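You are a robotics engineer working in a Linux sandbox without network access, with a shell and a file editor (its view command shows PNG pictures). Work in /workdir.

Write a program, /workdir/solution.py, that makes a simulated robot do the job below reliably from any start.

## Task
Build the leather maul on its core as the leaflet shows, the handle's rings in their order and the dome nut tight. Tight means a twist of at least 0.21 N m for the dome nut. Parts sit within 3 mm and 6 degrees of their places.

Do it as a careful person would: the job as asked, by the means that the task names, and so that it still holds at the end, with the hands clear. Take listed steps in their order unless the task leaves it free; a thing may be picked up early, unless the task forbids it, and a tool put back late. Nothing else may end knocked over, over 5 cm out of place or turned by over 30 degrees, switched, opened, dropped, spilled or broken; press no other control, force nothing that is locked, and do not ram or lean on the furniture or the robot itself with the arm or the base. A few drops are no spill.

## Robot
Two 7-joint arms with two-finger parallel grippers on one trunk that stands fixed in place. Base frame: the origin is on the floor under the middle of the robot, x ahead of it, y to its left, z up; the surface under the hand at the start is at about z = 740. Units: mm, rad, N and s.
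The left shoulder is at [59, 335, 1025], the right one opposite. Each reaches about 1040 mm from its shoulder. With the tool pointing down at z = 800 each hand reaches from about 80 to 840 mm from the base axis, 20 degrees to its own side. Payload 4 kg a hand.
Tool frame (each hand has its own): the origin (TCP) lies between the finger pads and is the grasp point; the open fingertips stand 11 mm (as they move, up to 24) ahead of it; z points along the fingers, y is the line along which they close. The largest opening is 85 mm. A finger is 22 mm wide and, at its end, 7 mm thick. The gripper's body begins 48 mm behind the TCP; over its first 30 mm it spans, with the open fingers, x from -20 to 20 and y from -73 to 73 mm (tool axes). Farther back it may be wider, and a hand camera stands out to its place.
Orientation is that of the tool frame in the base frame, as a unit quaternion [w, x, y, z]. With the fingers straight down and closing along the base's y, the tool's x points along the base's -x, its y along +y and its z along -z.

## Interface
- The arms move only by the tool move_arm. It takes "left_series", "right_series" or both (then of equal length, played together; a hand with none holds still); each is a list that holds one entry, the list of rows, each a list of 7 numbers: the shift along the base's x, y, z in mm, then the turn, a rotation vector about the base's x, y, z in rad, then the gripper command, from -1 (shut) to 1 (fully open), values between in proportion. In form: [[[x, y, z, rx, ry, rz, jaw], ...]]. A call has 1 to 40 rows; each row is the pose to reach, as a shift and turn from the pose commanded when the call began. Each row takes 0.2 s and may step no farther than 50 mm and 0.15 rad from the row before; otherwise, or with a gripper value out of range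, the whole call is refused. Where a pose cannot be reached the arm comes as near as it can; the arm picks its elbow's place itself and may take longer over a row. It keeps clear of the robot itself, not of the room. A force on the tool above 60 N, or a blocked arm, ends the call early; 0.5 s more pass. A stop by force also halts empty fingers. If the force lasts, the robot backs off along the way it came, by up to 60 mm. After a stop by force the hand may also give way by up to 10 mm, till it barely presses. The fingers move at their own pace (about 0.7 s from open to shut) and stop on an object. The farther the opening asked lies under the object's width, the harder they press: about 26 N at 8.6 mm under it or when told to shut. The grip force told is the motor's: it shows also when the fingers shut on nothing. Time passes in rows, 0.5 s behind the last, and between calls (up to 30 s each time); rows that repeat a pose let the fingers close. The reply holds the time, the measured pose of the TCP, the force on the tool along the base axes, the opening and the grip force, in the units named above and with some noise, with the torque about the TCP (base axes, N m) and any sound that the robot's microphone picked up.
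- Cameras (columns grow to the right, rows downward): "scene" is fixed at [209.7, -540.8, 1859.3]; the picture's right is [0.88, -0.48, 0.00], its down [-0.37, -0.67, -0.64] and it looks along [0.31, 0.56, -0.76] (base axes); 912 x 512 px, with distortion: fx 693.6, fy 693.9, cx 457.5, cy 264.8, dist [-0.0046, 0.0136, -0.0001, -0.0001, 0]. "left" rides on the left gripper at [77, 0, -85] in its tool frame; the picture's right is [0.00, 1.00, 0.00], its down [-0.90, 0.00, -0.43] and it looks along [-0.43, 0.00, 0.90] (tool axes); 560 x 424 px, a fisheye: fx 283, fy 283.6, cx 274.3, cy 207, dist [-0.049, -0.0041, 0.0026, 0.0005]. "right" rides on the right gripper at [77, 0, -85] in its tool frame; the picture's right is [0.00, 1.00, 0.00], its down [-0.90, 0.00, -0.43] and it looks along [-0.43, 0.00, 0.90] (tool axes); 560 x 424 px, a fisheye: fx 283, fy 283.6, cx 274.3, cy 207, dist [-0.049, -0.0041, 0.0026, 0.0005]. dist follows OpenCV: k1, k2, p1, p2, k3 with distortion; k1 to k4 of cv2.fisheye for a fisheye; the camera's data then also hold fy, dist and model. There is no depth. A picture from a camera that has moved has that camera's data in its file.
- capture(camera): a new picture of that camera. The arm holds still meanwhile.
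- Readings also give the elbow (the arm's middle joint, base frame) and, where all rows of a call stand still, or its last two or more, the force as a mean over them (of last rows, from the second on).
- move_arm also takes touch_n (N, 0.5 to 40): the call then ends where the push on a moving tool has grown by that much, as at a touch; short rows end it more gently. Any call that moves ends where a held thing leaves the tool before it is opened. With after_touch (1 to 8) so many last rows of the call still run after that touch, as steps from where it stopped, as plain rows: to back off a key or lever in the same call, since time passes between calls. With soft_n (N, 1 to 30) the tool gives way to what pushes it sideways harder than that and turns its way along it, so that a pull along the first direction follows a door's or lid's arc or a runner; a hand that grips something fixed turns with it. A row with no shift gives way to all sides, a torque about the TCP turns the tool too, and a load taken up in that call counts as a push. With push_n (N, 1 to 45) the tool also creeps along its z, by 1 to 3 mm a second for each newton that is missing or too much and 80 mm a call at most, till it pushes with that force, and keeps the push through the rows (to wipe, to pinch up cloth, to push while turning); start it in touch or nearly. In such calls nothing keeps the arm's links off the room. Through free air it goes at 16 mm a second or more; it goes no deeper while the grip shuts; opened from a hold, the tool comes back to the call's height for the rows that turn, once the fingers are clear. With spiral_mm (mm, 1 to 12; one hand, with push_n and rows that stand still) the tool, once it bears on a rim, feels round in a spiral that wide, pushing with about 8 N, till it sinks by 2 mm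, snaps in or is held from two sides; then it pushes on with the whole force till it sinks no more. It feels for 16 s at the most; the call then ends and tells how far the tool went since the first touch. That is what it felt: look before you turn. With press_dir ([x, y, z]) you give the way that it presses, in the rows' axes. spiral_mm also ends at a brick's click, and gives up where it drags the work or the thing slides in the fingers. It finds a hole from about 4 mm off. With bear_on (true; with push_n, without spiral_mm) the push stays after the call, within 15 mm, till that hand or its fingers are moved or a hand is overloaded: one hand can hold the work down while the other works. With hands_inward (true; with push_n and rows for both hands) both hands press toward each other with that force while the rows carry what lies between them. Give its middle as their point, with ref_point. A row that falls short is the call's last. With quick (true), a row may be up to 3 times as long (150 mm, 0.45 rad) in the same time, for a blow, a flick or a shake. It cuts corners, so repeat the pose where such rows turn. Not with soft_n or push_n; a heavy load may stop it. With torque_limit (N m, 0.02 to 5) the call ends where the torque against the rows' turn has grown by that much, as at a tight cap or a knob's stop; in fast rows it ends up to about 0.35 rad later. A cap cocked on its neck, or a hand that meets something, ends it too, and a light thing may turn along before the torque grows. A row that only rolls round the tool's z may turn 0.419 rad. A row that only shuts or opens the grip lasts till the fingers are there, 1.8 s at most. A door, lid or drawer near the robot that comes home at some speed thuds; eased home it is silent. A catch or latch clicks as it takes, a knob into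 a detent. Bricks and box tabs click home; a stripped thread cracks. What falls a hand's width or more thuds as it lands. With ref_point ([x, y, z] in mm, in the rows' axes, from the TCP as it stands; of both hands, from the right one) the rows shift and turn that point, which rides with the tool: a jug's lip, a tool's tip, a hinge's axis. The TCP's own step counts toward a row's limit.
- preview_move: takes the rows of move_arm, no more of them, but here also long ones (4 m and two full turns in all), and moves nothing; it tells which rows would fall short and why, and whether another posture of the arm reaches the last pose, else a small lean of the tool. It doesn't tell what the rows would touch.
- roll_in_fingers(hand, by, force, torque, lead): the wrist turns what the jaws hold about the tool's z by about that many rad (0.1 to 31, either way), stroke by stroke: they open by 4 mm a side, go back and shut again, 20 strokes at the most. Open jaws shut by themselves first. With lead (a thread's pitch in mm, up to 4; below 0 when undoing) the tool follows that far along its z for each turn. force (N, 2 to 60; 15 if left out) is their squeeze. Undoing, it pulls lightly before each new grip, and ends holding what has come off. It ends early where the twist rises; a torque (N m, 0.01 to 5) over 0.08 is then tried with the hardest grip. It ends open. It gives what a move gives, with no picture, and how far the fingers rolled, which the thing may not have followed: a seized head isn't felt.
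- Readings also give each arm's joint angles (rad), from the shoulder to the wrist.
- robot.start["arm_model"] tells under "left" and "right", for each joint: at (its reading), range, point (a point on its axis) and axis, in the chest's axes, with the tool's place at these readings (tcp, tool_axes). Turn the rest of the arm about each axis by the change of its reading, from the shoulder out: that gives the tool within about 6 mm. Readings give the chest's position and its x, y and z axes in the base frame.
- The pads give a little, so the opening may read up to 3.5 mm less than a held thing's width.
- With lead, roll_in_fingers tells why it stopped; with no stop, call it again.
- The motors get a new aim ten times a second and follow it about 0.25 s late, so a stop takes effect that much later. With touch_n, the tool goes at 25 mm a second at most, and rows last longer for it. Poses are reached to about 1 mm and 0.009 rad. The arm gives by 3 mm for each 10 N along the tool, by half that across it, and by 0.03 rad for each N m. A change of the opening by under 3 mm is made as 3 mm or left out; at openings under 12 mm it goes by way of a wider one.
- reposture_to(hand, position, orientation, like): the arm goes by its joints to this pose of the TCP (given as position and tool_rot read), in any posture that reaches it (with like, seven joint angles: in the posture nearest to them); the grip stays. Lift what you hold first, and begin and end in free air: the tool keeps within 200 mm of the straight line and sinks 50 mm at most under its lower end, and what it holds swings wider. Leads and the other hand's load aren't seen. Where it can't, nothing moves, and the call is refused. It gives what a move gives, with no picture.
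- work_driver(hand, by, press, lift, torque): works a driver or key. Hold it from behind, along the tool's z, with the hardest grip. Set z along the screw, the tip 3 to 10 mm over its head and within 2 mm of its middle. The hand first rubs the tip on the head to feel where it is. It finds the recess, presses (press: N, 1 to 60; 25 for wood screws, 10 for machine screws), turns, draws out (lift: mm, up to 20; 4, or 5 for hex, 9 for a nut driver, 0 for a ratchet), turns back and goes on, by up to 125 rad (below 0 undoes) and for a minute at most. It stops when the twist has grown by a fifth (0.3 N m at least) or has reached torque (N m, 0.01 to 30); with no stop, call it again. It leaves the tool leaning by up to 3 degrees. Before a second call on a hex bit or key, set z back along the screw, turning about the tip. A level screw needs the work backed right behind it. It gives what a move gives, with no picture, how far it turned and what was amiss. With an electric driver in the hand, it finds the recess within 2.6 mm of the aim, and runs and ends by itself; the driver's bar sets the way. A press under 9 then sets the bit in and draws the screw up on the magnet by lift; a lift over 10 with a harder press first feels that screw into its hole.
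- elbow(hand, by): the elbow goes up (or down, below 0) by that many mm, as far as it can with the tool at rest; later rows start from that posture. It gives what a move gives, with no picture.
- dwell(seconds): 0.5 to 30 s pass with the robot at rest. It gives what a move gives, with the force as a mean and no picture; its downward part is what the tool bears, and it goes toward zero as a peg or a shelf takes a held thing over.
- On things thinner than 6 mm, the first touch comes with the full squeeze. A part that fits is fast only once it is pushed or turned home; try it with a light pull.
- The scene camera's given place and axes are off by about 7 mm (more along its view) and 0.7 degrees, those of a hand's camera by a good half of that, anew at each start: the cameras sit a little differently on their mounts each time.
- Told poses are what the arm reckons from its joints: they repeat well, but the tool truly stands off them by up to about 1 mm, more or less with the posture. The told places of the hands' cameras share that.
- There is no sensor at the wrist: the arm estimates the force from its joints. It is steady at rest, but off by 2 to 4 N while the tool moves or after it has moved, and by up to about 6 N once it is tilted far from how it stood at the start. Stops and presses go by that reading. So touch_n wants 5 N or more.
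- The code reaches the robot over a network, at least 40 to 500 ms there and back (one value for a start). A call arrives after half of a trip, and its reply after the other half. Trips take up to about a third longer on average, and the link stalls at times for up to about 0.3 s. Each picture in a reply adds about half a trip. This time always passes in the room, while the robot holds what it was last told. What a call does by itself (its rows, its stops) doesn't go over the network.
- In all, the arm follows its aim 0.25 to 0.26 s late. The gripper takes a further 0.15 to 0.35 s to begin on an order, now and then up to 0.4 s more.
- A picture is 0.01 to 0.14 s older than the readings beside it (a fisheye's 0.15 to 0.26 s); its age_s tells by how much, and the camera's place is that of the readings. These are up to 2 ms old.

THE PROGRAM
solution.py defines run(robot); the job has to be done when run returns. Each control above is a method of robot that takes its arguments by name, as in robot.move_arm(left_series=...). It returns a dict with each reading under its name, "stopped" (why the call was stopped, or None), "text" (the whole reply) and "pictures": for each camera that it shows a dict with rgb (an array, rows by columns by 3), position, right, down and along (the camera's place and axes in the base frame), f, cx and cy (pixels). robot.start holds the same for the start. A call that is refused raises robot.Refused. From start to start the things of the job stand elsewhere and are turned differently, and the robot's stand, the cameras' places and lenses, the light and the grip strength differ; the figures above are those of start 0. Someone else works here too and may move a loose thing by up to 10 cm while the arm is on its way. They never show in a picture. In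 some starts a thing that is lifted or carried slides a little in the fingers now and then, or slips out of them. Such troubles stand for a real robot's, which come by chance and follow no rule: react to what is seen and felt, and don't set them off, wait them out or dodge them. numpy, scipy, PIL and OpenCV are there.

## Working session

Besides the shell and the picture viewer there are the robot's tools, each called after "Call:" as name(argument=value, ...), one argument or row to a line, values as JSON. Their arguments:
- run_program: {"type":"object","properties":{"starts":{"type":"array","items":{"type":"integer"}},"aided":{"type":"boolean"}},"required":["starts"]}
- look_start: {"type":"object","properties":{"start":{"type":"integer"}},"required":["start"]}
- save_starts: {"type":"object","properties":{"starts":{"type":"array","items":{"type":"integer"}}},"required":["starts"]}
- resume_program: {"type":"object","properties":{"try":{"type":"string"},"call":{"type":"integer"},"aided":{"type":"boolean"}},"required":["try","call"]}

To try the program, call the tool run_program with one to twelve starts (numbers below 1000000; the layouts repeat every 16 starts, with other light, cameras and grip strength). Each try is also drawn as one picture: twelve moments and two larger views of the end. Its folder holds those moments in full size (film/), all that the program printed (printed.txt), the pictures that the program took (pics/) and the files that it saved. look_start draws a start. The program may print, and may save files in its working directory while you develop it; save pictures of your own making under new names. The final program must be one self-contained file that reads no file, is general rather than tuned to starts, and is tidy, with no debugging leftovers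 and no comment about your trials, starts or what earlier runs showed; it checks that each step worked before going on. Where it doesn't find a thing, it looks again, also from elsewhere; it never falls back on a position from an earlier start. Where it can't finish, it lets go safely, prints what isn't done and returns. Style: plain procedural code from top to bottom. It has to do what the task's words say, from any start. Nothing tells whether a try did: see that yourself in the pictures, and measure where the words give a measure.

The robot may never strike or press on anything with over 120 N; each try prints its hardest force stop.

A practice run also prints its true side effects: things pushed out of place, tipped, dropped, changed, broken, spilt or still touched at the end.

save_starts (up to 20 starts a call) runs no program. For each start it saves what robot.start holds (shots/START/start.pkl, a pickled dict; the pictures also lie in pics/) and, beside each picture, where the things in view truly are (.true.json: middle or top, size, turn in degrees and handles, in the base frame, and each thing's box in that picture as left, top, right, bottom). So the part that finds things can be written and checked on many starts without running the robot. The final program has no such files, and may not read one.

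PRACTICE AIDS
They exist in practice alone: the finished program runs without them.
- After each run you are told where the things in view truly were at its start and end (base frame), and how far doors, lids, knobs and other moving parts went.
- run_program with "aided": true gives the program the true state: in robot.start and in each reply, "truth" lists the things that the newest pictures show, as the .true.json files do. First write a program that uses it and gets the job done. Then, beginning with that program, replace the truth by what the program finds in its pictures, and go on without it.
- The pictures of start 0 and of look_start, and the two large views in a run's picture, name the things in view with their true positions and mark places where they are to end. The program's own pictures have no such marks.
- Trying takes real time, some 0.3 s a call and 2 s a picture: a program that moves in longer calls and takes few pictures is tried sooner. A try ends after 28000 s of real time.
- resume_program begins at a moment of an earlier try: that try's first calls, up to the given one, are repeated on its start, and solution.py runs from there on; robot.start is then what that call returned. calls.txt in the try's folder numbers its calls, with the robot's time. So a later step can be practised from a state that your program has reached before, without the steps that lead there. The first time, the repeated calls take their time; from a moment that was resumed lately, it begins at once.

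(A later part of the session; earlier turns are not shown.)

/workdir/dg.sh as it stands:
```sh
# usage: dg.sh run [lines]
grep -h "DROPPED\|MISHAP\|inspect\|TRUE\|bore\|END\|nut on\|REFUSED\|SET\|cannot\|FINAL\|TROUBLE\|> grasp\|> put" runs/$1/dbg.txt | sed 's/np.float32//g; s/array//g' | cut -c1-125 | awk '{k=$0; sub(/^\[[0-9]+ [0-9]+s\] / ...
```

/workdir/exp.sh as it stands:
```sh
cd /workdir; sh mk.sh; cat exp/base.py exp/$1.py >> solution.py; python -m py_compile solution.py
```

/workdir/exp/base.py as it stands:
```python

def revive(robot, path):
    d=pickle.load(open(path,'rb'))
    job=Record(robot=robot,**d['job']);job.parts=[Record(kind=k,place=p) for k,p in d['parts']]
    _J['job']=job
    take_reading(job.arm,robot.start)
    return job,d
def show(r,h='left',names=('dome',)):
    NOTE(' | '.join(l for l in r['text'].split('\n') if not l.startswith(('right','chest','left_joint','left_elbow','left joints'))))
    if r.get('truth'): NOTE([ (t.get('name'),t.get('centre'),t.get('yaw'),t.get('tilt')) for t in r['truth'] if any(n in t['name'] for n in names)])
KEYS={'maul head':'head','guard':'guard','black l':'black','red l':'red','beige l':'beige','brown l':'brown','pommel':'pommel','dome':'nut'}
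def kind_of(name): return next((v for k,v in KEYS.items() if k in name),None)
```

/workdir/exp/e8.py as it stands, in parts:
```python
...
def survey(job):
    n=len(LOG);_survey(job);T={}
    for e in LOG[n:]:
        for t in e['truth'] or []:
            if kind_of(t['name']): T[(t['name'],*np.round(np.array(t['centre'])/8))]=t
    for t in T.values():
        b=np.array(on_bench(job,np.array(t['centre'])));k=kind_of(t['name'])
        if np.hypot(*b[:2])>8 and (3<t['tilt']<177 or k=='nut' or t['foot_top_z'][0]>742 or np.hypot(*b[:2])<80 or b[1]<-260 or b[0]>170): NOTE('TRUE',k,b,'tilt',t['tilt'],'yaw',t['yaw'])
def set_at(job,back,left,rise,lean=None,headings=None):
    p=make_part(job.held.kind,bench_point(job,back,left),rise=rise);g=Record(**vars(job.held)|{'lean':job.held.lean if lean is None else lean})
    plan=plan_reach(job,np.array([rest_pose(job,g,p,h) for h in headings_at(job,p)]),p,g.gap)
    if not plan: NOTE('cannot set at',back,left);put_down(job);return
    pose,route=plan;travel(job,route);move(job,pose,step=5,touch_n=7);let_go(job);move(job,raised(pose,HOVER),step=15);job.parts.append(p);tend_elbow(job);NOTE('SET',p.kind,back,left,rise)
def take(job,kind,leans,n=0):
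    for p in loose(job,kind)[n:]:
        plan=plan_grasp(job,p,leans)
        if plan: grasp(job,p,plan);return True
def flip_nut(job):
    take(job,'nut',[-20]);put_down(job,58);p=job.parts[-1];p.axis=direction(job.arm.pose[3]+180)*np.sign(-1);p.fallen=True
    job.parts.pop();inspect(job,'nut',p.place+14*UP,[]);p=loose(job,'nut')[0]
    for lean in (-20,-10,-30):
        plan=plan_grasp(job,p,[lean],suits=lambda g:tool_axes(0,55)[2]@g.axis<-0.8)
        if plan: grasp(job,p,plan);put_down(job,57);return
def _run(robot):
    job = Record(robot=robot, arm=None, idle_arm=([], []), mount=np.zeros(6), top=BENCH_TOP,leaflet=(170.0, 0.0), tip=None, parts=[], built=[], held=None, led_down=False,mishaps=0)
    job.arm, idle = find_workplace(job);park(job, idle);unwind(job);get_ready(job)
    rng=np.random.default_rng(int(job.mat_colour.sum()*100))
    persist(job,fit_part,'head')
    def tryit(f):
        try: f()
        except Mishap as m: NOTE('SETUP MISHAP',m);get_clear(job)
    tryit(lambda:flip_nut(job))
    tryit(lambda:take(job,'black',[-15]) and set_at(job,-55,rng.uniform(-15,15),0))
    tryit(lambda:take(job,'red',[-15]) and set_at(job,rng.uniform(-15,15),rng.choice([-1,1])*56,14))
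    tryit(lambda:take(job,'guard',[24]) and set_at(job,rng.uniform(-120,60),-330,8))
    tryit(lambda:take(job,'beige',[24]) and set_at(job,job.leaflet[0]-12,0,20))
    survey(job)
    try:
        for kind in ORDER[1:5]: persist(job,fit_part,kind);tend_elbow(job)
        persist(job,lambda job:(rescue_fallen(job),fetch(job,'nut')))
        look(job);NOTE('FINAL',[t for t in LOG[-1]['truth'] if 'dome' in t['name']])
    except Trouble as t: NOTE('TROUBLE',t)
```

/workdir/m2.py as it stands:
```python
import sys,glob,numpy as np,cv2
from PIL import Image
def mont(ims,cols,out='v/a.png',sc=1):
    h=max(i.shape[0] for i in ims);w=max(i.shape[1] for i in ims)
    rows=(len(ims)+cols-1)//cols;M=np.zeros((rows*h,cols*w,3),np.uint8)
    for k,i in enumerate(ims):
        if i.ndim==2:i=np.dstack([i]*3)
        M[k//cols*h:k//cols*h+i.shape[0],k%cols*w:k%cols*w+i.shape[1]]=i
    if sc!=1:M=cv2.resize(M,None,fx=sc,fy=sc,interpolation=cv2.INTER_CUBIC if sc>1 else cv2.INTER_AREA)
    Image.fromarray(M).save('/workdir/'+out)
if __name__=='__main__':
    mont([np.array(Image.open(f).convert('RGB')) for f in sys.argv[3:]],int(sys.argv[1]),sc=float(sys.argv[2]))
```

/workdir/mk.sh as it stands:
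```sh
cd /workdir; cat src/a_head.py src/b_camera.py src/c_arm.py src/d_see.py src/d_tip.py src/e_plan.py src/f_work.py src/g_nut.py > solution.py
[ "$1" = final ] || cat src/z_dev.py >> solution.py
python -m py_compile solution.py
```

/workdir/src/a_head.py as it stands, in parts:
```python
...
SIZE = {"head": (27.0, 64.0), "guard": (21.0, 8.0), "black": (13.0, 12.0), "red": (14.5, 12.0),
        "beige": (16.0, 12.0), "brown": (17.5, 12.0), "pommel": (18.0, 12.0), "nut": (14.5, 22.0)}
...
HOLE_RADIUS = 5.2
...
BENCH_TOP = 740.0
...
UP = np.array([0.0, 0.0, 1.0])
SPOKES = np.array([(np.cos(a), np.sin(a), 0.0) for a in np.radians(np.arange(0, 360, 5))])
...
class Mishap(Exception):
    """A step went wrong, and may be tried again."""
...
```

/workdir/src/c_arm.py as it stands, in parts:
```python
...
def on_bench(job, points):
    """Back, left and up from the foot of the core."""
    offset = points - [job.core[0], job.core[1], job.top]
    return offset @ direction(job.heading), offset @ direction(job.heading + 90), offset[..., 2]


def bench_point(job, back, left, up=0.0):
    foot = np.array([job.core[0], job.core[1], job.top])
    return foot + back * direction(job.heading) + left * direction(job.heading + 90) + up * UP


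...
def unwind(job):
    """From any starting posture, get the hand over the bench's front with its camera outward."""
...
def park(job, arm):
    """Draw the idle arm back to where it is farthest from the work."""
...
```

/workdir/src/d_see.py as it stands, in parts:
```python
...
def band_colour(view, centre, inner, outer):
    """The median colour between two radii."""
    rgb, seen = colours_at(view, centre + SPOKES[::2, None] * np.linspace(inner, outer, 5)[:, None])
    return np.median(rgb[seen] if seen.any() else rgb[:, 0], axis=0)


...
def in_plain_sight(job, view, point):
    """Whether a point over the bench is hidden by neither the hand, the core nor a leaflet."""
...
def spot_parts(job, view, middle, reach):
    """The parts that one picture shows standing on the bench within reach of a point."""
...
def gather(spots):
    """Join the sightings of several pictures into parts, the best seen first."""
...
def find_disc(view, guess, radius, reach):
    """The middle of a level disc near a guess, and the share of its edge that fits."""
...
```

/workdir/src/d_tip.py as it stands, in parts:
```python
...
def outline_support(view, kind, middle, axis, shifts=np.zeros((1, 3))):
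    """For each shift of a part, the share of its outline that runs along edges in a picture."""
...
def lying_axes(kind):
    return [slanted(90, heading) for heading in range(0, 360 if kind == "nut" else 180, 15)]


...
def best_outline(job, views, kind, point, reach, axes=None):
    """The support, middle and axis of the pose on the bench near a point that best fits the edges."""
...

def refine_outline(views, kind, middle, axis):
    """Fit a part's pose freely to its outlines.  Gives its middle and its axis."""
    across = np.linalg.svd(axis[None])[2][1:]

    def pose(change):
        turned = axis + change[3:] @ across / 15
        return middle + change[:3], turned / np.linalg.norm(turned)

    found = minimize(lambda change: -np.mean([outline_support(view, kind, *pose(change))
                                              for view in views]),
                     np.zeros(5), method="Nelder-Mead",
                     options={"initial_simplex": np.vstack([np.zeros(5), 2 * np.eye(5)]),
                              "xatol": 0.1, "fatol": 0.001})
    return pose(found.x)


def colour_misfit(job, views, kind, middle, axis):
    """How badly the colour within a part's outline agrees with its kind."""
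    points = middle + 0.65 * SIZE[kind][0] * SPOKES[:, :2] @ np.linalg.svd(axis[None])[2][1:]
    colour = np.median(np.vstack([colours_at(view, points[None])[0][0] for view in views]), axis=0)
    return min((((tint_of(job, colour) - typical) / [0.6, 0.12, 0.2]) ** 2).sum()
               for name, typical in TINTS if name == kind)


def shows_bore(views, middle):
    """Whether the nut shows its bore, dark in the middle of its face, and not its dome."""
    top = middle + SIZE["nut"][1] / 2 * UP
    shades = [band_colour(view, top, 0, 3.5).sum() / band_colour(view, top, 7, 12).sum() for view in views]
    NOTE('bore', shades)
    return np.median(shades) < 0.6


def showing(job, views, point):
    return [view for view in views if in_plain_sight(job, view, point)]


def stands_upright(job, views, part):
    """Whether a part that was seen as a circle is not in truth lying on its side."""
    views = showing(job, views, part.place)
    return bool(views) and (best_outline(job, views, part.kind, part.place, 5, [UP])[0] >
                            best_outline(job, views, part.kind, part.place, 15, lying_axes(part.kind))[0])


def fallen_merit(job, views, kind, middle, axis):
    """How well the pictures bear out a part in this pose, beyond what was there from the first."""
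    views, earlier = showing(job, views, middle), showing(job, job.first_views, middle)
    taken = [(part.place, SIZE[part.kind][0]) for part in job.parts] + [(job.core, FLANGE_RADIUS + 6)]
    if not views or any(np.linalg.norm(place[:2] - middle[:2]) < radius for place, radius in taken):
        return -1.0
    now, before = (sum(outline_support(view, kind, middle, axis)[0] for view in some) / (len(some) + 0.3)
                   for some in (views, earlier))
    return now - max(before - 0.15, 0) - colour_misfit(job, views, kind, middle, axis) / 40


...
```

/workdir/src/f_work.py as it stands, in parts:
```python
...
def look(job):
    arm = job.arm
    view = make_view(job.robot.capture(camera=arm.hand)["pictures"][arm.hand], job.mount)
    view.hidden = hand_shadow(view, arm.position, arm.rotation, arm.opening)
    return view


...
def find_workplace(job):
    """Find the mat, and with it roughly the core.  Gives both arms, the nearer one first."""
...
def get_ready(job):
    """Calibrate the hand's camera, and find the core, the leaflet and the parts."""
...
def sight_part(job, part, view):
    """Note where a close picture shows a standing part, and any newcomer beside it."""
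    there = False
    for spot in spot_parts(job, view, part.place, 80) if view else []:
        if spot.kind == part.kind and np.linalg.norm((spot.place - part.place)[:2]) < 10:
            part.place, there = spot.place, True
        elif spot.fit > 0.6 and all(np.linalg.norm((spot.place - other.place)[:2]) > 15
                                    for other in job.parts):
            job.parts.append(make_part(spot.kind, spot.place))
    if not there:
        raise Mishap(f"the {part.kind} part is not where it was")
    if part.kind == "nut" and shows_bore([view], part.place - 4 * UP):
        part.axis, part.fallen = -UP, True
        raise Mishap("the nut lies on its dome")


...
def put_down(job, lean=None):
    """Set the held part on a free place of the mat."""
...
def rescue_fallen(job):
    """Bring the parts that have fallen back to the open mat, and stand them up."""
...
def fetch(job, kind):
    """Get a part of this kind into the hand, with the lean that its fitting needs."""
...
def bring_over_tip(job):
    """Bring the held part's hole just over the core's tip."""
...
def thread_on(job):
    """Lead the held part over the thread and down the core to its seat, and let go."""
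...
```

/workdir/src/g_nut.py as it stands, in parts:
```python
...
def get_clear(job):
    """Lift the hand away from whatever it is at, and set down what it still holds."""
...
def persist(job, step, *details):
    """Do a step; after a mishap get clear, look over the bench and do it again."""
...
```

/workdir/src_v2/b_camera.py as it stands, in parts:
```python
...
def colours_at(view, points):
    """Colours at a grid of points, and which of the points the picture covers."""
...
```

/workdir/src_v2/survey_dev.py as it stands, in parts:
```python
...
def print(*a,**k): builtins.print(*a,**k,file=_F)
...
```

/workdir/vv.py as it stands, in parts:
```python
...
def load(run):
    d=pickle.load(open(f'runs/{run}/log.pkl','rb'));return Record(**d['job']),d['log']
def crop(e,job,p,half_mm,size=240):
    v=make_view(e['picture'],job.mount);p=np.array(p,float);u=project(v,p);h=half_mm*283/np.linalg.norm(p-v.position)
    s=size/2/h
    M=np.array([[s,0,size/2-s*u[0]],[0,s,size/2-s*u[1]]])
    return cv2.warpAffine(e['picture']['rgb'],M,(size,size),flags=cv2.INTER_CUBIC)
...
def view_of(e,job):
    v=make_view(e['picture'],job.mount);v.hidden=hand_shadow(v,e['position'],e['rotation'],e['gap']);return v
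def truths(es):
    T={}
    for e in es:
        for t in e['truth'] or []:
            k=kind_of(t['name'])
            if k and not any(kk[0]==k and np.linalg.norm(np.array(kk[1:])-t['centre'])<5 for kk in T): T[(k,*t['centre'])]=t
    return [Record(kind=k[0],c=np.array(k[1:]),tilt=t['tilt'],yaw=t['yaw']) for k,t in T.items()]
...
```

```bash
cd /workdir; cp -r src src_v3; python - <<'E'
import re
p='src/d_tip.py';s=open(p).read()
old=s[s.index('def shows_bore'):s.index('def showing')]
new='''def shows_bore(views, middle):
    """Whether the nut shows its bore, with a round edge and a dark wall, and not its dome."""
    top, votes = middle + SIZE["nut"][1] / 2 * UP, []
    for view in views:
        within = colours_at(view, top + SPOKES[::2, None] * np.linspace(1, 5, 5)[:, None])[0]
        shade = np.percentile(within.sum(-1), 10) / (band_colour(view, top, 7, 12).sum() + 1)
        votes.append(find_disc(view, top, HOLE_RADIUS, 3)[1] - shade)
    NOTE('bore', np.array(votes))
    return np.median(votes) > 0


'''
s=s.replace(old,new)
old=s[s.index('def stands_upright'):s.index('def fallen_merit')]
new='''def stands_upright(job, views, part):
    """Whether a part that was seen as a circle is not in truth lying on its side or its dome."""
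    views = showing(job, views, part.place)
    if not views or (part.kind == "nut" and shows_bore(views, part.place - 4 * UP)):
        return False
    return (best_outline(job, views, part.kind, part.place, 5, [UP])[0] >
            best_outline(job, views, part.kind, part.place, 15, lying_axes(part.kind))[0])


'''
s=s.replace(old,new);open(p,'w').write(s)
p='src/f_work.py';s=open(p).read()
old='''    if part.kind == "nut" and shows_bore([view], part.place - 4 * UP):
        part.axis, part.fallen = -UP, True
        raise Mishap("the nut lies on its dome")
'''
assert old in s
s=s.replace(old,'');open(p,'w').write(s)
E
cat > n3.py <<'E'
from vv import *
import glob
def NOTE(*a): print('   ',*a)
np.set_printoptions(precision=2)
for run in ['023_start22','023_start24','023_start26','022_start16','020_start20']:
    job,log=load(run)
    groups=[];last=-9
    for e in log:
        if 'look_round' in e['tag']:
            if e['n']-last>6: groups.append([])
            groups[-1].append(e);last=e['n']
    for g in groups[:5]:
        views=[view_of(e,job) for e in g];job.built=g[0]['built'];job.parts=[]
        T=[t for t in truths(g) if t.kind=='nut']
        spots=[s for v in views for s in spot_parts(job,v,bench_point(job,0,0),290)]
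        N=[p for p in gather(spots) if p.kind=='nut']
        print(run,g[0]['n'],len(g),[(t.c,t.tilt) for t in T],[(p.place,stands_upright(job,views,p)) for p in N])
E
python n3.py
```

```text
Traceback (most recent call last):
  File "/workdir/n3.py", line 17, in <module>
    print(run,g[0]['n'],len(g),[(t.c,t.tilt) for t in T],[(p.place,stands_upright(job,views,p)) for p in N])
                                                                   ~~~~~~~~~~~~~~^^^^^^^^^^^^^
  File "<string>", line 846, in stands_upright
  File "<string>", line 835, in shows_bore
NameError: name 'NOTE' is not defined
```

```bash
cd /workdir; sed -i 's/^def NOTE.*/import vv;vv.NOTE=lambda *a:print("   ",*a)/' n3.py; python n3.py
```

```text
    bore [-0.38 -0.4  -0.37 -0.54 -0.52 -0.65 -0.59 -0.44 -0.35]
023_start22 5 9 [(array([781., 229., 751.]), 0)] [(array([781.33, 228.47, 754.  ]), np.True_)]
023_start22 146 8 [(array([515., -12., 751.]), 180)] []
    bore [0.8  0.25 0.77 0.58 0.37 0.83]
023_start22 188 8 [(array([515., -12., 751.]), 180)] [(array([512.62, -12.92, 754.  ]), False)]
    bore [-0.23  0.1   0.12  0.1  -0.3   0.12 -0.1 ]
023_start22 255 8 [(array([515., -12., 751.]), 180)] [(array([ 641.73, -109.09,  754.  ]), False)]
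023_start22 288 8 [(array([518., -11., 751.]), 180)] []
    bore [-0.52 -0.66 -1.31 -0.54 -0.88 -0.52 -0.61 -0.65]
023_start24 6 9 [(array([686.,   3., 751.]), 0)] [(array([685.75,   1.45, 754.91]), np.True_)]
023_start24 140 8 [(array([516.,  46., 751.]), 180)] []
023_start24 174 8 [(array([547.,  48., 751.]), 180)] []
023_start24 207 8 [(array([548.,  47., 751.]), 180)] []
023_start24 241 8 [(array([548.,  48., 751.]), 180)] []
    bore [-0.79 -0.64 -0.23 -0.27 -0.47 -0.23 -0.69 -0.26]
023_start26 5 9 [(array([328., 213., 751.]), 0)] [(array([329.31, 213.39, 753.58]), np.True_)]
023_start26 141 8 [(array([571., 143., 751.]), 180)] []
023_start26 182 8 [(array([571., 143., 751.]), 180)] []
    bore [-1.14 -0.27 -0.63]
023_start26 219 8 [(array([568., 139., 751.]), 180)] [(array([548.04,  33.56, 753.58]), np.False_)]
023_start26 253 8 [(array([566., 140., 751.]), 180)] []
    bore [-0.57 -0.99 -0.71 -1.   -1.17 -1.22 -1.39]
022_start16 5 9 [(array([623.,  44., 751.]), 0)] [(array([625.3 ,  44.68, 754.72]), np.True_)]
    bore [-0.51 -0.68 -0.93]
022_start16 115 4 [(array([623.,  44., 751.]), 0)] [(array([625.62,  44.46, 754.72]), np.True_)]
    bore [-0.53 -0.68 -0.74]
    bore [-0.2   0.11 -0.28 -0.51]
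022_start16 155 4 [(array([623.,  44., 751.]), 0)] [(array([624.95,  45.02, 754.72]), np.True_), (array([ 647.61, -117.39,  754.72]), np.False_)]
    bore [-0.75 -0.86 -0.4  -0.62 -0.44 -0.6 ]
    bore [0.51 0.27 0.24 0.32 0.08 0.25 0.18]
022_start16 197 8 [(array([623.,  44., 751.]), 0)] [(array([624.91,  44.87, 754.72]), np.True_), (array([ 646.21, -108.29,  754.72]), False)]
    bore [-0.99 -0.86 -0.73]
022_start16 230 4 [(array([623.,  44., 751.]), 0)] [(array([624.56,  45.37, 754.72]), np.True_)]
    bore [-0.76 -0.92 -0.57 -0.4  -0.6  -0.51 -0.69]
020_start20 5 9 [(array([442.,  15., 751.]), 0)] [(array([441.71,  14.17, 753.66]), np.True_)]
    bore [-0.87 -0.93 -0.54 -1.02 -0.39]
020_start20 107 8 [(array([442.,  15., 751.]), 0)] [(array([441.54,  14.21, 753.66]), np.True_)]
```

```bash
cd /workdir; cat > n4.py <<'E'
from vv import *
ims=[]
for run,n0,p in [('023_start22',255,(641.7,-109,754)),('023_start26',219,(548,33.6,753.6)),('022_start16',155,(647.6,-117.4,754.7)),('022_start16',197,(646.2,-108.3,754.7))]:
    job,log=load(run);p=np.array(p);print(run,np.array(on_bench(job,p)))
    k=0
    for e in log:
        if n0<=e['n']<n0+20:
            v=view_of(e,job);d=v.position-p
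            if in_plain_sight(job,v,p) and np.hypot(*d[:2])<d[2] and k<3:
                ims.append(crop(e,job,p,70,210));k+=1
                if k==1: print([(t['name'],t['centre']) for t in e['truth'] if np.linalg.norm(np.array(t['centre'])-p)<70])
mont(ims,6)
E
python n4.py
```

```text
023_start22 [   4.1 -277.5   15. ]
[]
023_start26 [   8.3 -286.5   15. ]
[('brass w type', [548.0, 30.0, 751.0])]
022_start16 [   7.7 -286.9   15. ]
[('brass w type', [648.0, -120.0, 751.0])]
022_start16 [   6.3 -277.8   15. ]
[]
```

View /workdir/v/a.png

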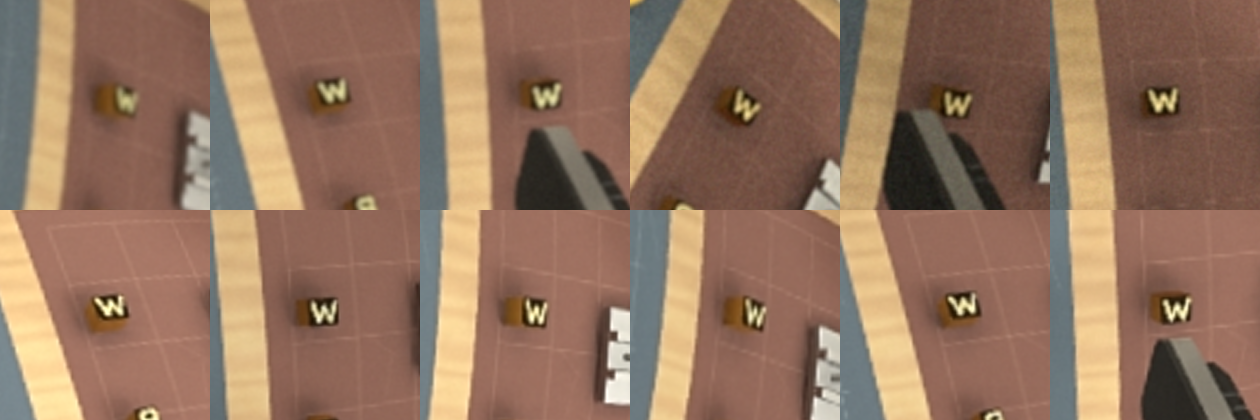

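```bash
cd /workdir; cat > n5.py <<'E'
from vv import *
import glob
import vv;vv.NOTE=lambda *a:None
np.set_printoptions(precision=2)
G={};F=[]
for run in sorted(glob.glob('runs/02*'))+sorted(glob.glob('runs/019*')):
    try: job,log=load(run[5:])
    except Exception: continue
    groups=[];last=-9
    for e in log:
        if 'look_round' in e['tag']:
            if e['n']-last>6: groups.append([])
            groups[-1].append(e);last=e['n']
    for g in groups[:4]:
        views=[view_of(e,job) for e in g];job.built=g[0]['built'];job.parts=[]
        T=truths(g)
        spots=[s for v in views for s in spot_parts(job,v,bench_point(job,0,0),290)]
        for p in gather(spots):
            vs=showing(job,views,p.place)
            if not vs: continue
            s=best_outline(job,vs,p.kind,p.place,5,[UP])[0];l=best_outline(job,vs,p.kind,p.place,15,lying_axes(p.kind))[0]
            t=[t for t in T if t.kind==p.kind and np.linalg.norm((t.c-p.place)[:2])<8 and (t.tilt<25 or t.tilt>155 and t.kind!='nut')]
            if t: G.setdefault(p.kind,[]).append((s,s-l,p.weight))
            else: F.append((run[5:],g[0]['n'],p.kind,np.array(on_bench(job,p.place)),round(s,2),round(l,2),round(p.weight,2)))
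for k in G: a=np.array(G[k]);print(k,len(a),*[np.percentile(a[:,i],[0,2,10,50]) for i in range(3)])
for f in F: print(*f)
E
time python n5.py
```

```text
head 26 [0.77 0.77 0.8  0.93] [0.37 0.37 0.4  0.54] [2.33 2.34 2.96 6.29]
guard 40 [0.83 0.83 0.85 0.92] [0.27 0.27 0.32 0.46] [0.81 1.05 2.02 4.99]
pommel 55 [0.68 0.69 0.73 0.83] [0.09 0.1  0.2  0.35] [1.86 2.25 2.36 4.64]
brown 104 [0.68 0.73 0.81 0.89] [0.16 0.21 0.28 0.41] [0.71 1.26 1.81 3.72]
red 103 [0.62 0.72 0.8  0.9 ] [0.13 0.15 0.22 0.32] [1.12 1.25 1.64 3.72]
beige 106 [0.53 0.56 0.63 0.85] [-0.01  0.11  0.15  0.3 ] [1.14 1.51 2.16 3.58]
black 99 [0.77 0.81 0.87 0.92] [0.15 0.17 0.23 0.36] [1.11 1.31 1.76 3.45]
nut 48 [0.66 0.69 0.78 0.84] [0.07 0.07 0.09 0.14] [1.28 1.29 1.52 2.77]
020_start20 107 black [160.24  69.    12.  ] 0.66 0.89 1.1
020_start20 107 guard [158.05 132.1    8.  ] 0.46 0.86 0.33
020_start23 161 black [ -54.13 -175.09   12.  ] 0.59 0.83 1.18
020_start23 161 red [158.02 141.96  12.  ] 0.67 0.93 0.96
020_start23 161 brown [153.3  -77.96  12.  ] 0.4 0.87 0.88
020_start23 161 black [ 157.93 -137.92   12.  ] 0.62 0.89 0.81
020_start23 161 pommel [-187.49 -181.86   12.  ] 0.4 0.73 0.77
020_start23 161 guard [-90.2  94.6   8. ] 0.28 0.79 0.2
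020_start25 192 nut [-29.38 121.25  15.  ] 0.72 0.83 2.07
020_start25 192 red [ 88.95 121.55  12.  ] 0.61 0.86 1.42
020_start25 192 brown [158.17   3.38  12.  ] 0.45 0.93 1.11
020_start25 192 black [ 102.41 -234.27   12.  ] 0.56 0.86 0.99
020_start25 192 red [161.08 140.03  12.  ] 0.53 0.84 0.5
020_start25 192 pommel [-123.72 -186.79   12.  ] 0.3 0.62 0.37
020_start25 192 black [ 92.2  -92.51  12.  ] 0.5 0.87 0.2
020_start29 179 black [-40.01 252.15  12.  ] 0.72 0.94 1.44
020_start29 179 red [162.86   1.73  12.  ] 0.54 0.94 1.34
020_start29 179 black [ -90.07 -146.62   12.  ] 0.49 0.92 0.84
020_start29 179 beige [-30.34 156.51  12.  ] 0.48 0.81 0.75
020_start29 179 pommel [-182.09 -183.68   12.  ] 0.39 0.67 0.68
020_start29 179 guard [ 105.2  -246.08    8.  ] 0.44 0.87 0.51
020_start29 179 beige [  31.8  -238.72   12.  ] 0.53 0.72 0.44
020_start29 179 brown [170.64 -70.3   12.  ] 0.38 0.87 0.35
021_start19 6 nut [   9.5  -286.34   15.  ] 0.48 0.68 0.28
022_start16 155 nut [   7.74 -286.85   15.  ] 0.52 0.63 0.31
022_start16 197 nut [   6.34 -277.75   15.  ] 0.3 0.64 0.15
022_start17 92 head [230.03 -90.15  64.  ] 0.16 0.35 0.2
022_start18 5 nut [ -73.59 -278.97   15.  ] 0.26 0.6 0.09
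022_start18 111 black [-16.83 177.18  12.  ] 0.64 0.86 1.82
022_start21 142 black [-168.21  -72.43   12.  ] 0.59 0.86 0.88
023_start19 5 nut [   9.22 -287.51   15.  ] 0.5 0.67 0.24
023_start22 146 beige [-122.62 -185.97   12.  ] 0.71 0.55 2.09
023_start22 188 nut [-125.02 -181.45   15.  ] 0.72 0.7 1.93
023_start22 255 beige [-124.24 -185.41   12.  ] 0.72 0.53 2.66
023_start22 255 nut [   4.08 -277.62   15.  ] 0.26 0.62 0.18
023_start24 140 beige [-122.53 -126.7    12.  ] 0.69 0.54 2.99
023_start24 174 beige [ -90.94 -124.57   12.  ] 0.68 0.52 3.02
023_start24 207 beige [ -90.06 -125.52   12.  ] 0.71 0.54 3.03
023_start26 141 beige [  33.89 -177.39   12.  ] 0.67 0.46 2.1
023_start26 182 beige [  34.34 -177.     12.  ] 0.66 0.48 2.1
023_start26 219 beige [  30.81 -181.61   12.  ] 0.65 0.46 2.1
023_start26 219 nut [   8.35 -286.58   15.  ] 0.47 0.63 0.28
019_start2 117 red [-109.66  159.27   12.  ] 0.65 0.9 0.53
019_start2 216 red [-108.62  157.92   12.  ] 0.57 0.88 1.68
real	2m29.895s
user	2m30.691s
sys	0m2.492s
```

```bash
cd /workdir; python - <<'E'
s=open('exp/e8.py').read()
head=s[:s.index('def _run')]
open('exp/e9.py','w').write(head+'''ATTEMPTS=3
def _run(robot):
    job = Record(robot=robot, arm=None, idle_arm=([], []), mount=np.zeros(6), top=BENCH_TOP,leaflet=(170.0, 0.0), tip=None, parts=[], built=[], held=None, led_down=False,mishaps=0)
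    job.arm, idle = find_workplace(job);park(job, idle);unwind(job);get_ready(job)
    rng=np.random.default_rng(int(job.mat_colour.sum()*100))
    persist(job,fit_part,'head')
    def tryit(f):
        try: f()
        except Mishap as m: NOTE('SETUP MISHAP',m);get_clear(job)
    tryit(lambda:flip_nut(job))
    tryit(lambda:take(job,'pommel',[-15]) and set_at(job,rng.uniform(-15,15),rng.choice([-1,1])*56,14))
    survey(job)
    try:
        persist(job,lambda job:(rescue_fallen(job),fetch(job,'nut')))
        look(job);NOTE('FINAL',[t for t in LOG[-1]['truth'] if 'dome' in t['name']])
        put_down(job)
        persist(job,fit_part,'pommel')
        NOTE('FINAL pommel on')
    except Trouble as t: NOTE('TROUBLE',t)
''')
E
sh exp.sh e9
```

```text
(no output)
```

Call:
run_program(
  starts=[26,27],
  aided=true,
)

```text
start 26: the program ran to its end; ended at 306 s after 145 calls; force stops 0; side effects: none; picture: runs/024_start26/film.png
truly, at the start (base frame, mm): nylon maul head middle [413.0, 367.0, 772.0], turned 28.0 degrees; brass guard middle [654.0, 172.0, 744.0], turned -166.0 degrees; black leather ring middle [342.0, 313.0, 746.0], turned -54.0 degrees; red leather ring middle [367.0, 468.0, 746.0], turned -85.0 degrees; beige leather ring middle [611.0, 428.0, 746.0], turned 8.0 degrees; brown leather ring middle [372.0, 568.0, 746.0], turned -33.0 degrees; brown leather ring middle [396.0, 119.0, 746.0], turned -127.0 degrees; beige leather ring middle [339.0, 391.0, 746.0], turned 163.0 degrees; red leather ring middle [664.0, 229.0, 746.0], turned 85.0 degrees; black leather ring middle [445.0, 225.0, 746.0], turned -19.0 degrees; steel pommel middle [675.0, 355.0, 746.0], turned 83.0 degrees; dome nut middle [328.0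, 213.0, 751.0], turned -39.0 degrees; brass k type middle [388.0, 30.0, 751.0], turned -90.0 degrees; brass i type middle [388.0, -25.0, 751.0], turned -90.0 degrees; brass r type middle [468.0, 30.0, 751.0], turned -90.0 degrees; brass w type middle [548.0, 30.0, 751.0], turned -90.0 degrees
truly, at the end (base frame, mm): nylon maul head middle [538.0, 320.0, 806.0], turned -39.0 degrees; brass guard middle [654.0, 172.0, 744.0], turned -166.0 degrees; black leather ring middle [342.0, 313.0, 746.0], turned -54.0 degrees; red leather ring middle [367.0, 468.0, 746.0], turned -85.0 degrees; beige leather ring middle [611.0, 428.0, 746.0], turned 8.0 degrees; brown leather ring middle [372.0, 568.0, 746.0], turned -33.0 degrees; brown leather ring middle [396.0, 119.0, 746.0], turned -127.0 degrees; beige leather ring middle [339.0, 391.0, 746.0], turned 163.0 degrees; red leather ring middle [664.0, 229.0, 746.0], turned 85.0 degrees; black leather ring middle [445.0, 225.0, 746.0], turned -19.0 degrees; steel pommel middle [539.0, 320.0, 844.0], turned 41.0 degrees; dome nut middle [568.0, 140.0, 751.0], turned -67.0 degrees; brass r type middle [468.0, 30.0, 751.0], turned -90.0 degrees; brass w type middle [548.0, 30.0, 751.0], turned -90.0 degrees; brass k type middle [388.0, 30.0, 751.0], turned -90.0 degrees; brass i type middle [388.0, -25.0, 751.0], turned -90.0 degrees
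truly, parts that move: order box right front ear turns from 90 (shut) to 0 (open) degrees: -0 at the start, -0 to -0 on the way, -0 at the end

start 27: the program ran to its end; ended at 426 s after 194 calls; force stops 0; side effects: none; picture: runs/024_start27/film.png
truly, at the start (base frame, mm): nylon maul head middle [482.0, 557.0, 772.0], turned -93.0 degrees; brass guard middle [618.0, 152.0, 744.0], turned 142.0 degrees; black leather ring middle [653.0, 261.0, 746.0], turned 76.0 degrees; red leather ring middle [652.0, 418.0, 746.0], turned -150.0 degrees; beige leather ring middle [335.0, 144.0, 746.0], turned -35.0 degrees; brown leather ring middle [501.0, 430.0, 746.0], turned -38.0 degrees; brown leather ring middle [486.0, 114.0, 746.0], turned -94.0 degrees; beige leather ring middle [580.0, 252.0, 746.0], turned 172.0 degrees; red leather ring middle [429.0, 253.0, 746.0], turned 11.0 degrees; black leather ring middle [620.0, 310.0, 746.0], turned 132.0 degrees; steel pommel middle [410.0, 358.0, 746.0], turned -47.0 degrees; dome nut middle [494.0, 172.0, 751.0], turned 51.0 degrees; brass k type middle [388.0, 30.0, 751.0], turned -90.0 degrees; brass i type middle [388.0, -25.0, 751.0], turned -90.0 degrees; brass r type middle [468.0, 30.0, 751.0], turned -90.0 degrees; brass w type middle [548.0, 30.0, 751.0], turned -90.0 degrees
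truly, at the end (base frame, mm): nylon maul head middle [538.0, 319.0, 806.0], turned -121.0 degrees; brass guard middle [618.0, 152.0, 744.0], turned 142.0 degrees; black leather ring middle [653.0, 261.0, 746.0], turned 76.0 degrees; red leather ring middle [652.0, 418.0, 746.0], turned -150.0 degrees; beige leather ring middle [335.0, 144.0, 746.0], turned -35.0 degrees; brown leather ring middle [501.0, 430.0, 746.0], turned -38.0 degrees; brown leather ring middle [486.0, 114.0, 746.0], turned -94.0 degrees; beige leather ring middle [580.0, 252.0, 746.0], turned 172.0 degrees; red leather ring middle [429.0, 253.0, 746.0], turned 11.0 degrees; black leather ring middle [620.0, 310.0, 746.0], turned 132.0 degrees; steel pommel middle [538.0, 320.0, 844.0], turned -55.0 degrees; dome nut middle [597.0, 502.0, 751.0], turned -67.0 degrees; brass r type middle [468.0, 30.0, 751.0], turned -90.0 degrees; brass w type middle [548.0, 30.0, 751.0], turned -90.0 degrees; brass k type middle [388.0, 30.0, 751.0], turned -90.0 degrees; end stop middle [388.0, -118.0, 747.0], turned -90.0 degrees
truly, parts that move: order box right front ear turns from 90 (shut) to 0 (open) degrees: -0 at the start, -0 to -0 on the way, -0 at the end
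```

```bash
cd /workdir; for r in 024_start26 024_start27; do echo == $r; sh dg.sh $r 45; done
```

```text
== 024_start26
[23 45s] bore [-0.71 -0.61 -0.41 -0.01 -0.4  -0.36 -0.69 -0.35]
[31 58s] > grasp ('head', ([413.4 , 366.56, 803.58])) [414.95 365.51 805.96 145.92  24.  ]
[50 107s] > grasp ('nut', ([328.96, 213.2 , 754.58])) [331.95 213.02 769.21  -3.45 -20.  ]
[59 127s] > put_down 
[73 154s] inspect nut [554.38 147.13 755.02] [-0.33 -0.94 -0.02] 3 0.39
[73 154s] > grasp ('nut', ([554.38, 147.13, 755.02])) [557.25 152.22 770.36  60.5  -20.  ]
[85 183s] > grasp ('pommel', ([676.34, 355.6 , 751.58])) [680.12 367.5  766.25  72.39 -15.  ]
[94 202s] cannot set at 14.09 56
[94 202s] > put_down
[109 229s] bore [-0.57 -1.16]
[109 229s] TRUE nut [  30.69 -178.87   11.42] tilt 0 yaw -66.0
[109 229s] > grasp ('nut', ([572.1 , 142.28, 754.58])) [572.1  142.28 766.91  -0.12   0.  ]
[118 244s] FINAL [{'name': 'dome nut', 'centre': [571.0, 142.0, 822.0], 'size': [29.0, 29.0, 22.0], 'yaw': -67.0, 'tilt': 0, 
[124 256s] > grasp ('pommel', ([570.39, 499.76, 751.58])) [569.27 496.91 766.64  68.41  24.  ]
[145 306s] FINAL pommel on
[145 306s] END built 2 mishaps 0 wall (26, 1) real s 356
== 024_start27
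[26 56s] bore [-0.83 -1.19 -0.91 -0.99 -0.99 -1.18]
[35 72s] > grasp ('head', ([480.01, 555.77, 803.9 ])) [480.6  553.99 806.29 108.29  24.  ]
[54 123s] > grasp ('nut', ([492.65, 172.68, 754.9 ])) [494.94 174.61 769.53  40.04 -20.  ]
[61 137s] > put_down 
[77 165s] inspect nut [598.67 495.37 755.04] [ 0.14 -0.99  0.06] 3 0.76
[77 165s] > grasp ('pommel', ([408.52, 356.59, 751.9 ])) [419.89 361.75 766.57  24.4  -15.  ]
[87 188s] cannot set at -14.32 -56
[87 188s] > put_down
[106 226s] bore [-0.54 -1.   -0.55 -0.49]
[115 240s] bore [-0.6  -0.99 -0.57 -0.64 -0.7  -0.66 -0.02 -1.04]
[123 279s] inspect nut [598.47 495.1  755.  ] [ 0.08 -0.99  0.15] 3 0.8
[123 279s] TRUE beige [ 43.51 -66.84   6.1 ] tilt 0 yaw 172.0
[123 279s] TRUE nut [ 63.51 178.16  15.1 ] tilt 90 yaw -173.0
[123 279s] > grasp ('nut', ([598.47, 495.1 , 755.  ])) [599.94 489.44 771.93 -75.4  -20.  ]
[146 330s] bore [-0.51 -0.95 -0.96 -0.3 ]
[146 330s] TRUE nut [ 59.51 180.16  11.1 ] tilt 0 yaw -73.0
[146 330s] > grasp ('nut', ([594.92, 498.08, 754.9 ])) [594.92 498.08 767.24  37.47   0.  ]
[152 343s] MISHAP the nut part has slipped
[163 359s] bore [-0.45 -0.93 -0.65 -0.5 ]
[163 359s] TRUE nut [ 85.51 171.16  11.1 ] tilt 0 yaw -69.0
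[163 359s] > grasp ('nut', ([621.08, 489.13, 754.9 ])) [621.08 489.13 767.24  85.86   0.  ]
[171 375s] FINAL [{'name': 'dome nut', 'centre': [622.0, 490.0, 822.0], 'size': [29.0, 29.0, 22.0], 'yaw': -69.0, 'tilt': 0, 
[176 386s] > grasp ('pommel', ([506.21, 197.68, 751.9 ])) [504.85 194.94 766.96  63.51  24.  ]
[194 425s] FINAL pommel on
[194 425s] END built 2 mishaps 1 wall (80, 175) real s 525
```

```bash
cd /workdir; cat > n6.py <<'E'
from vv import *
import vv;vv.NOTE=lambda *a:None
import glob
np.set_printoptions(precision=2)
ims=[]
for run in sorted(glob.glob('runs/02*')):
    try: job,log=load(run[5:])
    except Exception: continue
    groups=[];last=-9
    for e in log:
        if 'inspect' in e['tag'] or ('look_closely' in e['tag'] and '<listcomp>' in e['tag']):
            if e['n']-last>5 or len(groups[-1])==3: groups.append([])
            groups[-1].append(e);last=e['n']
    for g in groups:
        T=[t for t in truths(g) if t.kind=='nut' and 60<t.tilt<120]
        if not T: continue
        p=T[0].c;views=[view_of(e,job) for e in g];job.built=g[0]['built'];job.parts=[]
        if np.linalg.norm((np.mean([v.position for v in views],0)-p)[:2])>40: continue
        views=showing(job,views,p)
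        s,m,a=best_outline(job,views,'nut',p+[3,-2,0],15)
        out=[]
        for sg in (1,-1):
            s0,m0,a0=best_outline(job,views,'nut',m,6,[a*sg])
            m1,a1=refine_outline(views,'nut',m0,a0);out.append((round(s0,2),round(np.mean([outline_support(v,'nut',m1,a1) for v in views]),2),m1-p,a1))
        print(run[5:],g[0]['n'],T[0].yaw,*out)
        ims+=[crop(e,job,p,28,140) for e in g]
mont(ims,9)
E
python n6.py; sed -n 135,140p runs/023_start24/calls.txt | cut -c1-150
```

```text
022_start17 414 100.0 (np.float64(0.73), np.float64(0.82), array([-1.07, -2.17,  1.38]), array([-0.98, -0.19,  0.04])) (np.float64(0.64), np.float64(0.73), array([ 2.78, -1.55, -0.72]), array([ 0.96,  0.24, -0.14]))
022_start17 445 100.0 (np.float64(0.73), np.float64(0.83), array([-1.35, -2.16, -1.38]), array([-0.98, -0.18,  0.1 ])) (np.float64(0.63), np.float64(0.78), array([ 3.46, -1.68, -1.57]), array([0.92, 0.15, 0.36]))
022_start17 477 100.0 (np.float64(0.73), np.float64(0.82), array([-1.08, -1.97, -2.05]), array([-0.98, -0.16,  0.07])) (np.float64(0.65), np.float64(0.73), array([ 2.32, -1.37, -1.2 ]), array([ 0.97,  0.23, -0.07]))
023_start22 69 104.0 (np.float64(0.84), np.float64(0.88), array([-0.96, -0.79,  1.06]), array([-0.97, -0.23,  0.03])) (np.float64(0.75), np.float64(0.8), array([ 2.27, -0.34, -0.35]), array([0.95, 0.2 , 0.23]))
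023_start22 1286 -68.0 (np.float64(0.75), np.float64(0.9), array([-0.89, -0.65, -0.01]), array([0.92, 0.37, 0.15])) (np.float64(0.7), np.float64(0.79), array([-4.03, -2.15,  0.77]), array([-0.94, -0.34, -0.  ]))
023_start24 66 146.0 (np.float64(0.76), np.float64(0.89), array([-0.8 , -2.13,  1.03]), array([-0.56, -0.82,  0.12])) (np.float64(0.64), np.float64(0.75), array([0.72, 0.85, 2.47]), array([ 0.52,  0.85, -0.01]))
023_start26 71 157.0 (np.float64(0.71), np.float64(0.79), array([ 2.48, -0.73, -0.47]), array([0.41, 0.91, 0.01])) (np.float64(0.63), np.float64(0.72), array([ 0.79, -3.02,  1.5 ]), array([-0.45, -0.89, -0.03]))
024_start26 69 158.0 (np.float64(0.69), np.float64(0.81), array([ 1.15,  0.21, -0.36]), array([ 0.38,  0.92, -0.06])) (np.float64(0.65), np.float64(0.71), array([ 0.16, -2.23, -0.35]), array([-0.37, -0.93, -0.  ]))
024_start27 72 -173.0 (np.float64(0.66), np.float64(0.85), array([-1.4 , -2.52,  0.32]), array([ 0.13, -0.98,  0.15])) (np.float64(0.59), np.float64(0.76), array([-1.83,  3.19, -1.27]), array([-0.1 ,  0.92,  0.39]))
024_start27 118 -173.0 (np.float64(0.7), np.float64(0.9), array([-1.13, -2.33,  0.36]), array([ 0.11, -0.98,  0.15])) (np.float64(0.66), np.float64(0.8), array([-1.46,  2.9 , -3.01]), array([-0.1 ,  0.92,  0.38]))
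135 316.9 s move_arm
136 319.0 s move_arm
137 321.9 s reposture_to
138 323.9 s move_arm
139 326.8 s move_arm
140 327.2 s capture
```

View /workdir/v/a.png

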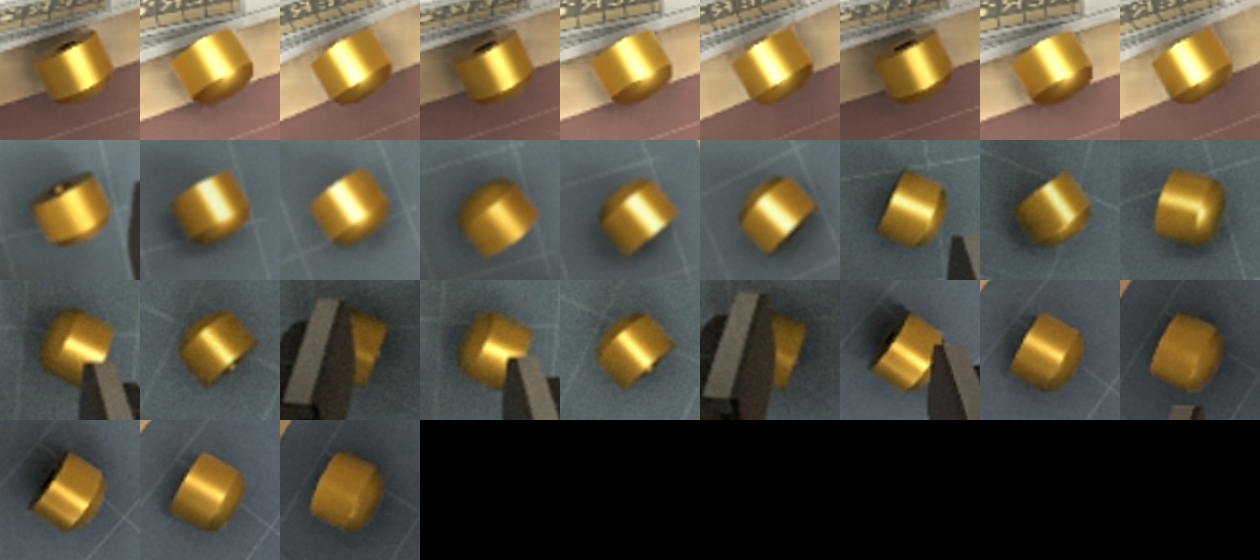

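```bash
cd /workdir; python - <<'E'
p='src/d_tip.py';s=open(p).read()
old=s[s.index('def refine_outline'):s.index('def colour_misfit')]
new='''def refine_outline(views, kind, middle, axis):
    """Fit a part's pose freely to its outlines, either way round.  Gives its middle and its axis."""
    across = np.linalg.svd(axis[None])[2][1:]

    def pose(change, sign):
        turned = sign * axis + change[3:] @ across / 15
        return middle + change[:3], turned / np.linalg.norm(turned)

    def cost(change, sign):
        return -np.mean([outline_support(view, kind, *pose(change, sign)) for view in views])

    options = {"initial_simplex": np.vstack([np.zeros(5), 2 * np.eye(5)]), "xatol": 0.1, "fatol": 0.001}
    fits = {sign: minimize(cost, np.zeros(5), (sign,), "Nelder-Mead", options=options) for sign in (1, -1)}
    sign = min(fits, key=lambda sign: fits[sign].fun)
    return pose(fits[sign].x, sign)


'''
s=s.replace(old,new);open(p,'w').write(s)
s=open('exp/e8.py').read()
head=s[:s.index('    survey(job)\n    try:')]
open('exp/e10.py','w').write("REPLAY=('/workdir/runs/023_start24',137)\nATTEMPTS=3\n"+head+'''    survey(job)
    try:
        persist(job,lambda job:(rescue_fallen(job),fetch(job,'nut')))
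        look(job);NOTE('FINAL',[t for t in LOG[-1]['truth'] if 'dome' in t['name']])
        put_down(job)
        job.parts=[p for p in job.parts if p.kind!='red' or np.linalg.norm(p.place[:2]-job.core)<90]
        fetch(job,'red');bring_over_tip(job);thread_on(job)
        NOTE('FINAL red on')
    except Trouble as t: NOTE('TROUBLE',t)
''')
E
sh exp.sh e10
```

```text
(no output)
```

Call:
resume_program(
  try="023_start24",
  call=137,
  aided=true,
)

```text
start 24: the program ran to its end; ended at 322 s after 0 calls; force stops 0; side effects: none; picture: runs/025_start24/film.png
truly, at the start (base frame, mm): nylon maul head middle [526.0, 51.0, 772.0], turned 54.0 degrees; brass guard middle [507.0, 239.0, 744.0], turned -157.0 degrees; black leather ring middle [569.0, -72.0, 746.0], turned 102.0 degrees; red leather ring middle [541.0, 147.0, 746.0], turned 122.0 degrees; beige leather ring middle [611.0, 59.0, 746.0], turned -31.0 degrees; brown leather ring middle [637.0, 261.0, 746.0], turned -167.0 degrees; brown leather ring middle [715.0, 358.0, 746.0], turned 138.0 degrees; beige leather ring middle [499.0, 375.0, 746.0], turned 110.0 degrees; red leather ring middle [508.0, 301.0, 746.0], turned -115.0 degrees; black leather ring middle [734.0, 197.0, 746.0], turned 55.0 degrees; steel pommel middle [449.0, -8.0, 746.0], turned -93.0 degrees; dome nut middle [686.0, 3.0, 751.0], turned -60.0 degrees; brass k type middle [488.0, -120.0, 751.0], turned -90.0 degrees; brass i type middle [488.0, -175.0, 751.0], turned -90.0 degrees; brass r type middle [568.0, -120.0, 751.0], turned -90.0 degrees; end stop middle [488.0, -268.0, 747.0], turned -90.0 degrees
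truly, at the end (base frame, mm): nylon maul head middle [638.0, 170.0, 806.0], turned 49.0 degrees; brass guard middle [528.0, 242.0, 744.0], turned -154.0 degrees; black leather ring middle [569.0, -72.0, 746.0], turned 102.0 degrees; red leather ring middle [647.0, 103.0, 746.0], turned 131.0 degrees; beige leather ring middle [783.0, 168.0, 746.0], turned -14.0 degrees; brown leather ring middle [637.0, 261.0, 746.0], turned -167.0 degrees; brown leather ring middle [715.0, 358.0, 746.0], turned 138.0 degrees; beige leather ring middle [499.0, 375.0, 746.0], turned 110.0 degrees; red leather ring middle [508.0, 301.0, 746.0], turned -115.0 degrees; black leather ring middle [608.0, 346.0, 746.0], turned -82.0 degrees; steel pommel middle [449.0, -8.0, 746.0], turned -93.0 degrees; dome nut middle [516.0, 46.0, 751.0], turned 103.0 degrees; maul leaflet middle [908.0, 225.0, 873.0], turned -90.0 degrees; brass w type middle [648.0, -120.0, 751.0], turned -90.0 degrees; brass r type middle [568.0, -120.0, 751.0], turned -90.0 degrees; brass k type middle [488.0, -120.0, 751.0], turned -90.0 degrees
```

```bash
cd /workdir; tail -5 runs/025_start24/dbg.txt | cut -c1-200; cat runs/025_start24/printed.txt | tail; grep -n "REPLAY" solution.py
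```

```text
[74 169s] > survey
[74 169s] parts [] missing ['guard', 'black', 'red', 'beige', 'brown', 'pommel', 'nut']
[74 169s] MISHAP the nut part is not to be seen
[74 169s] TROUBLE the nut part is not to be seen
[74 169s] END built 1 mishaps 3 wall (10, 1) real s 399
1542:REPLAY=None
1547:        if REPLAY:
1548:            old=pickle.loads(zlib.decompress(open(REPLAY[0]+'/replies.z','rb').read()));s.start=old[0];s.old=old[1:REPLAY[1]+1]
1604:REPLAY=('/workdir/runs/023_start24',137)
```

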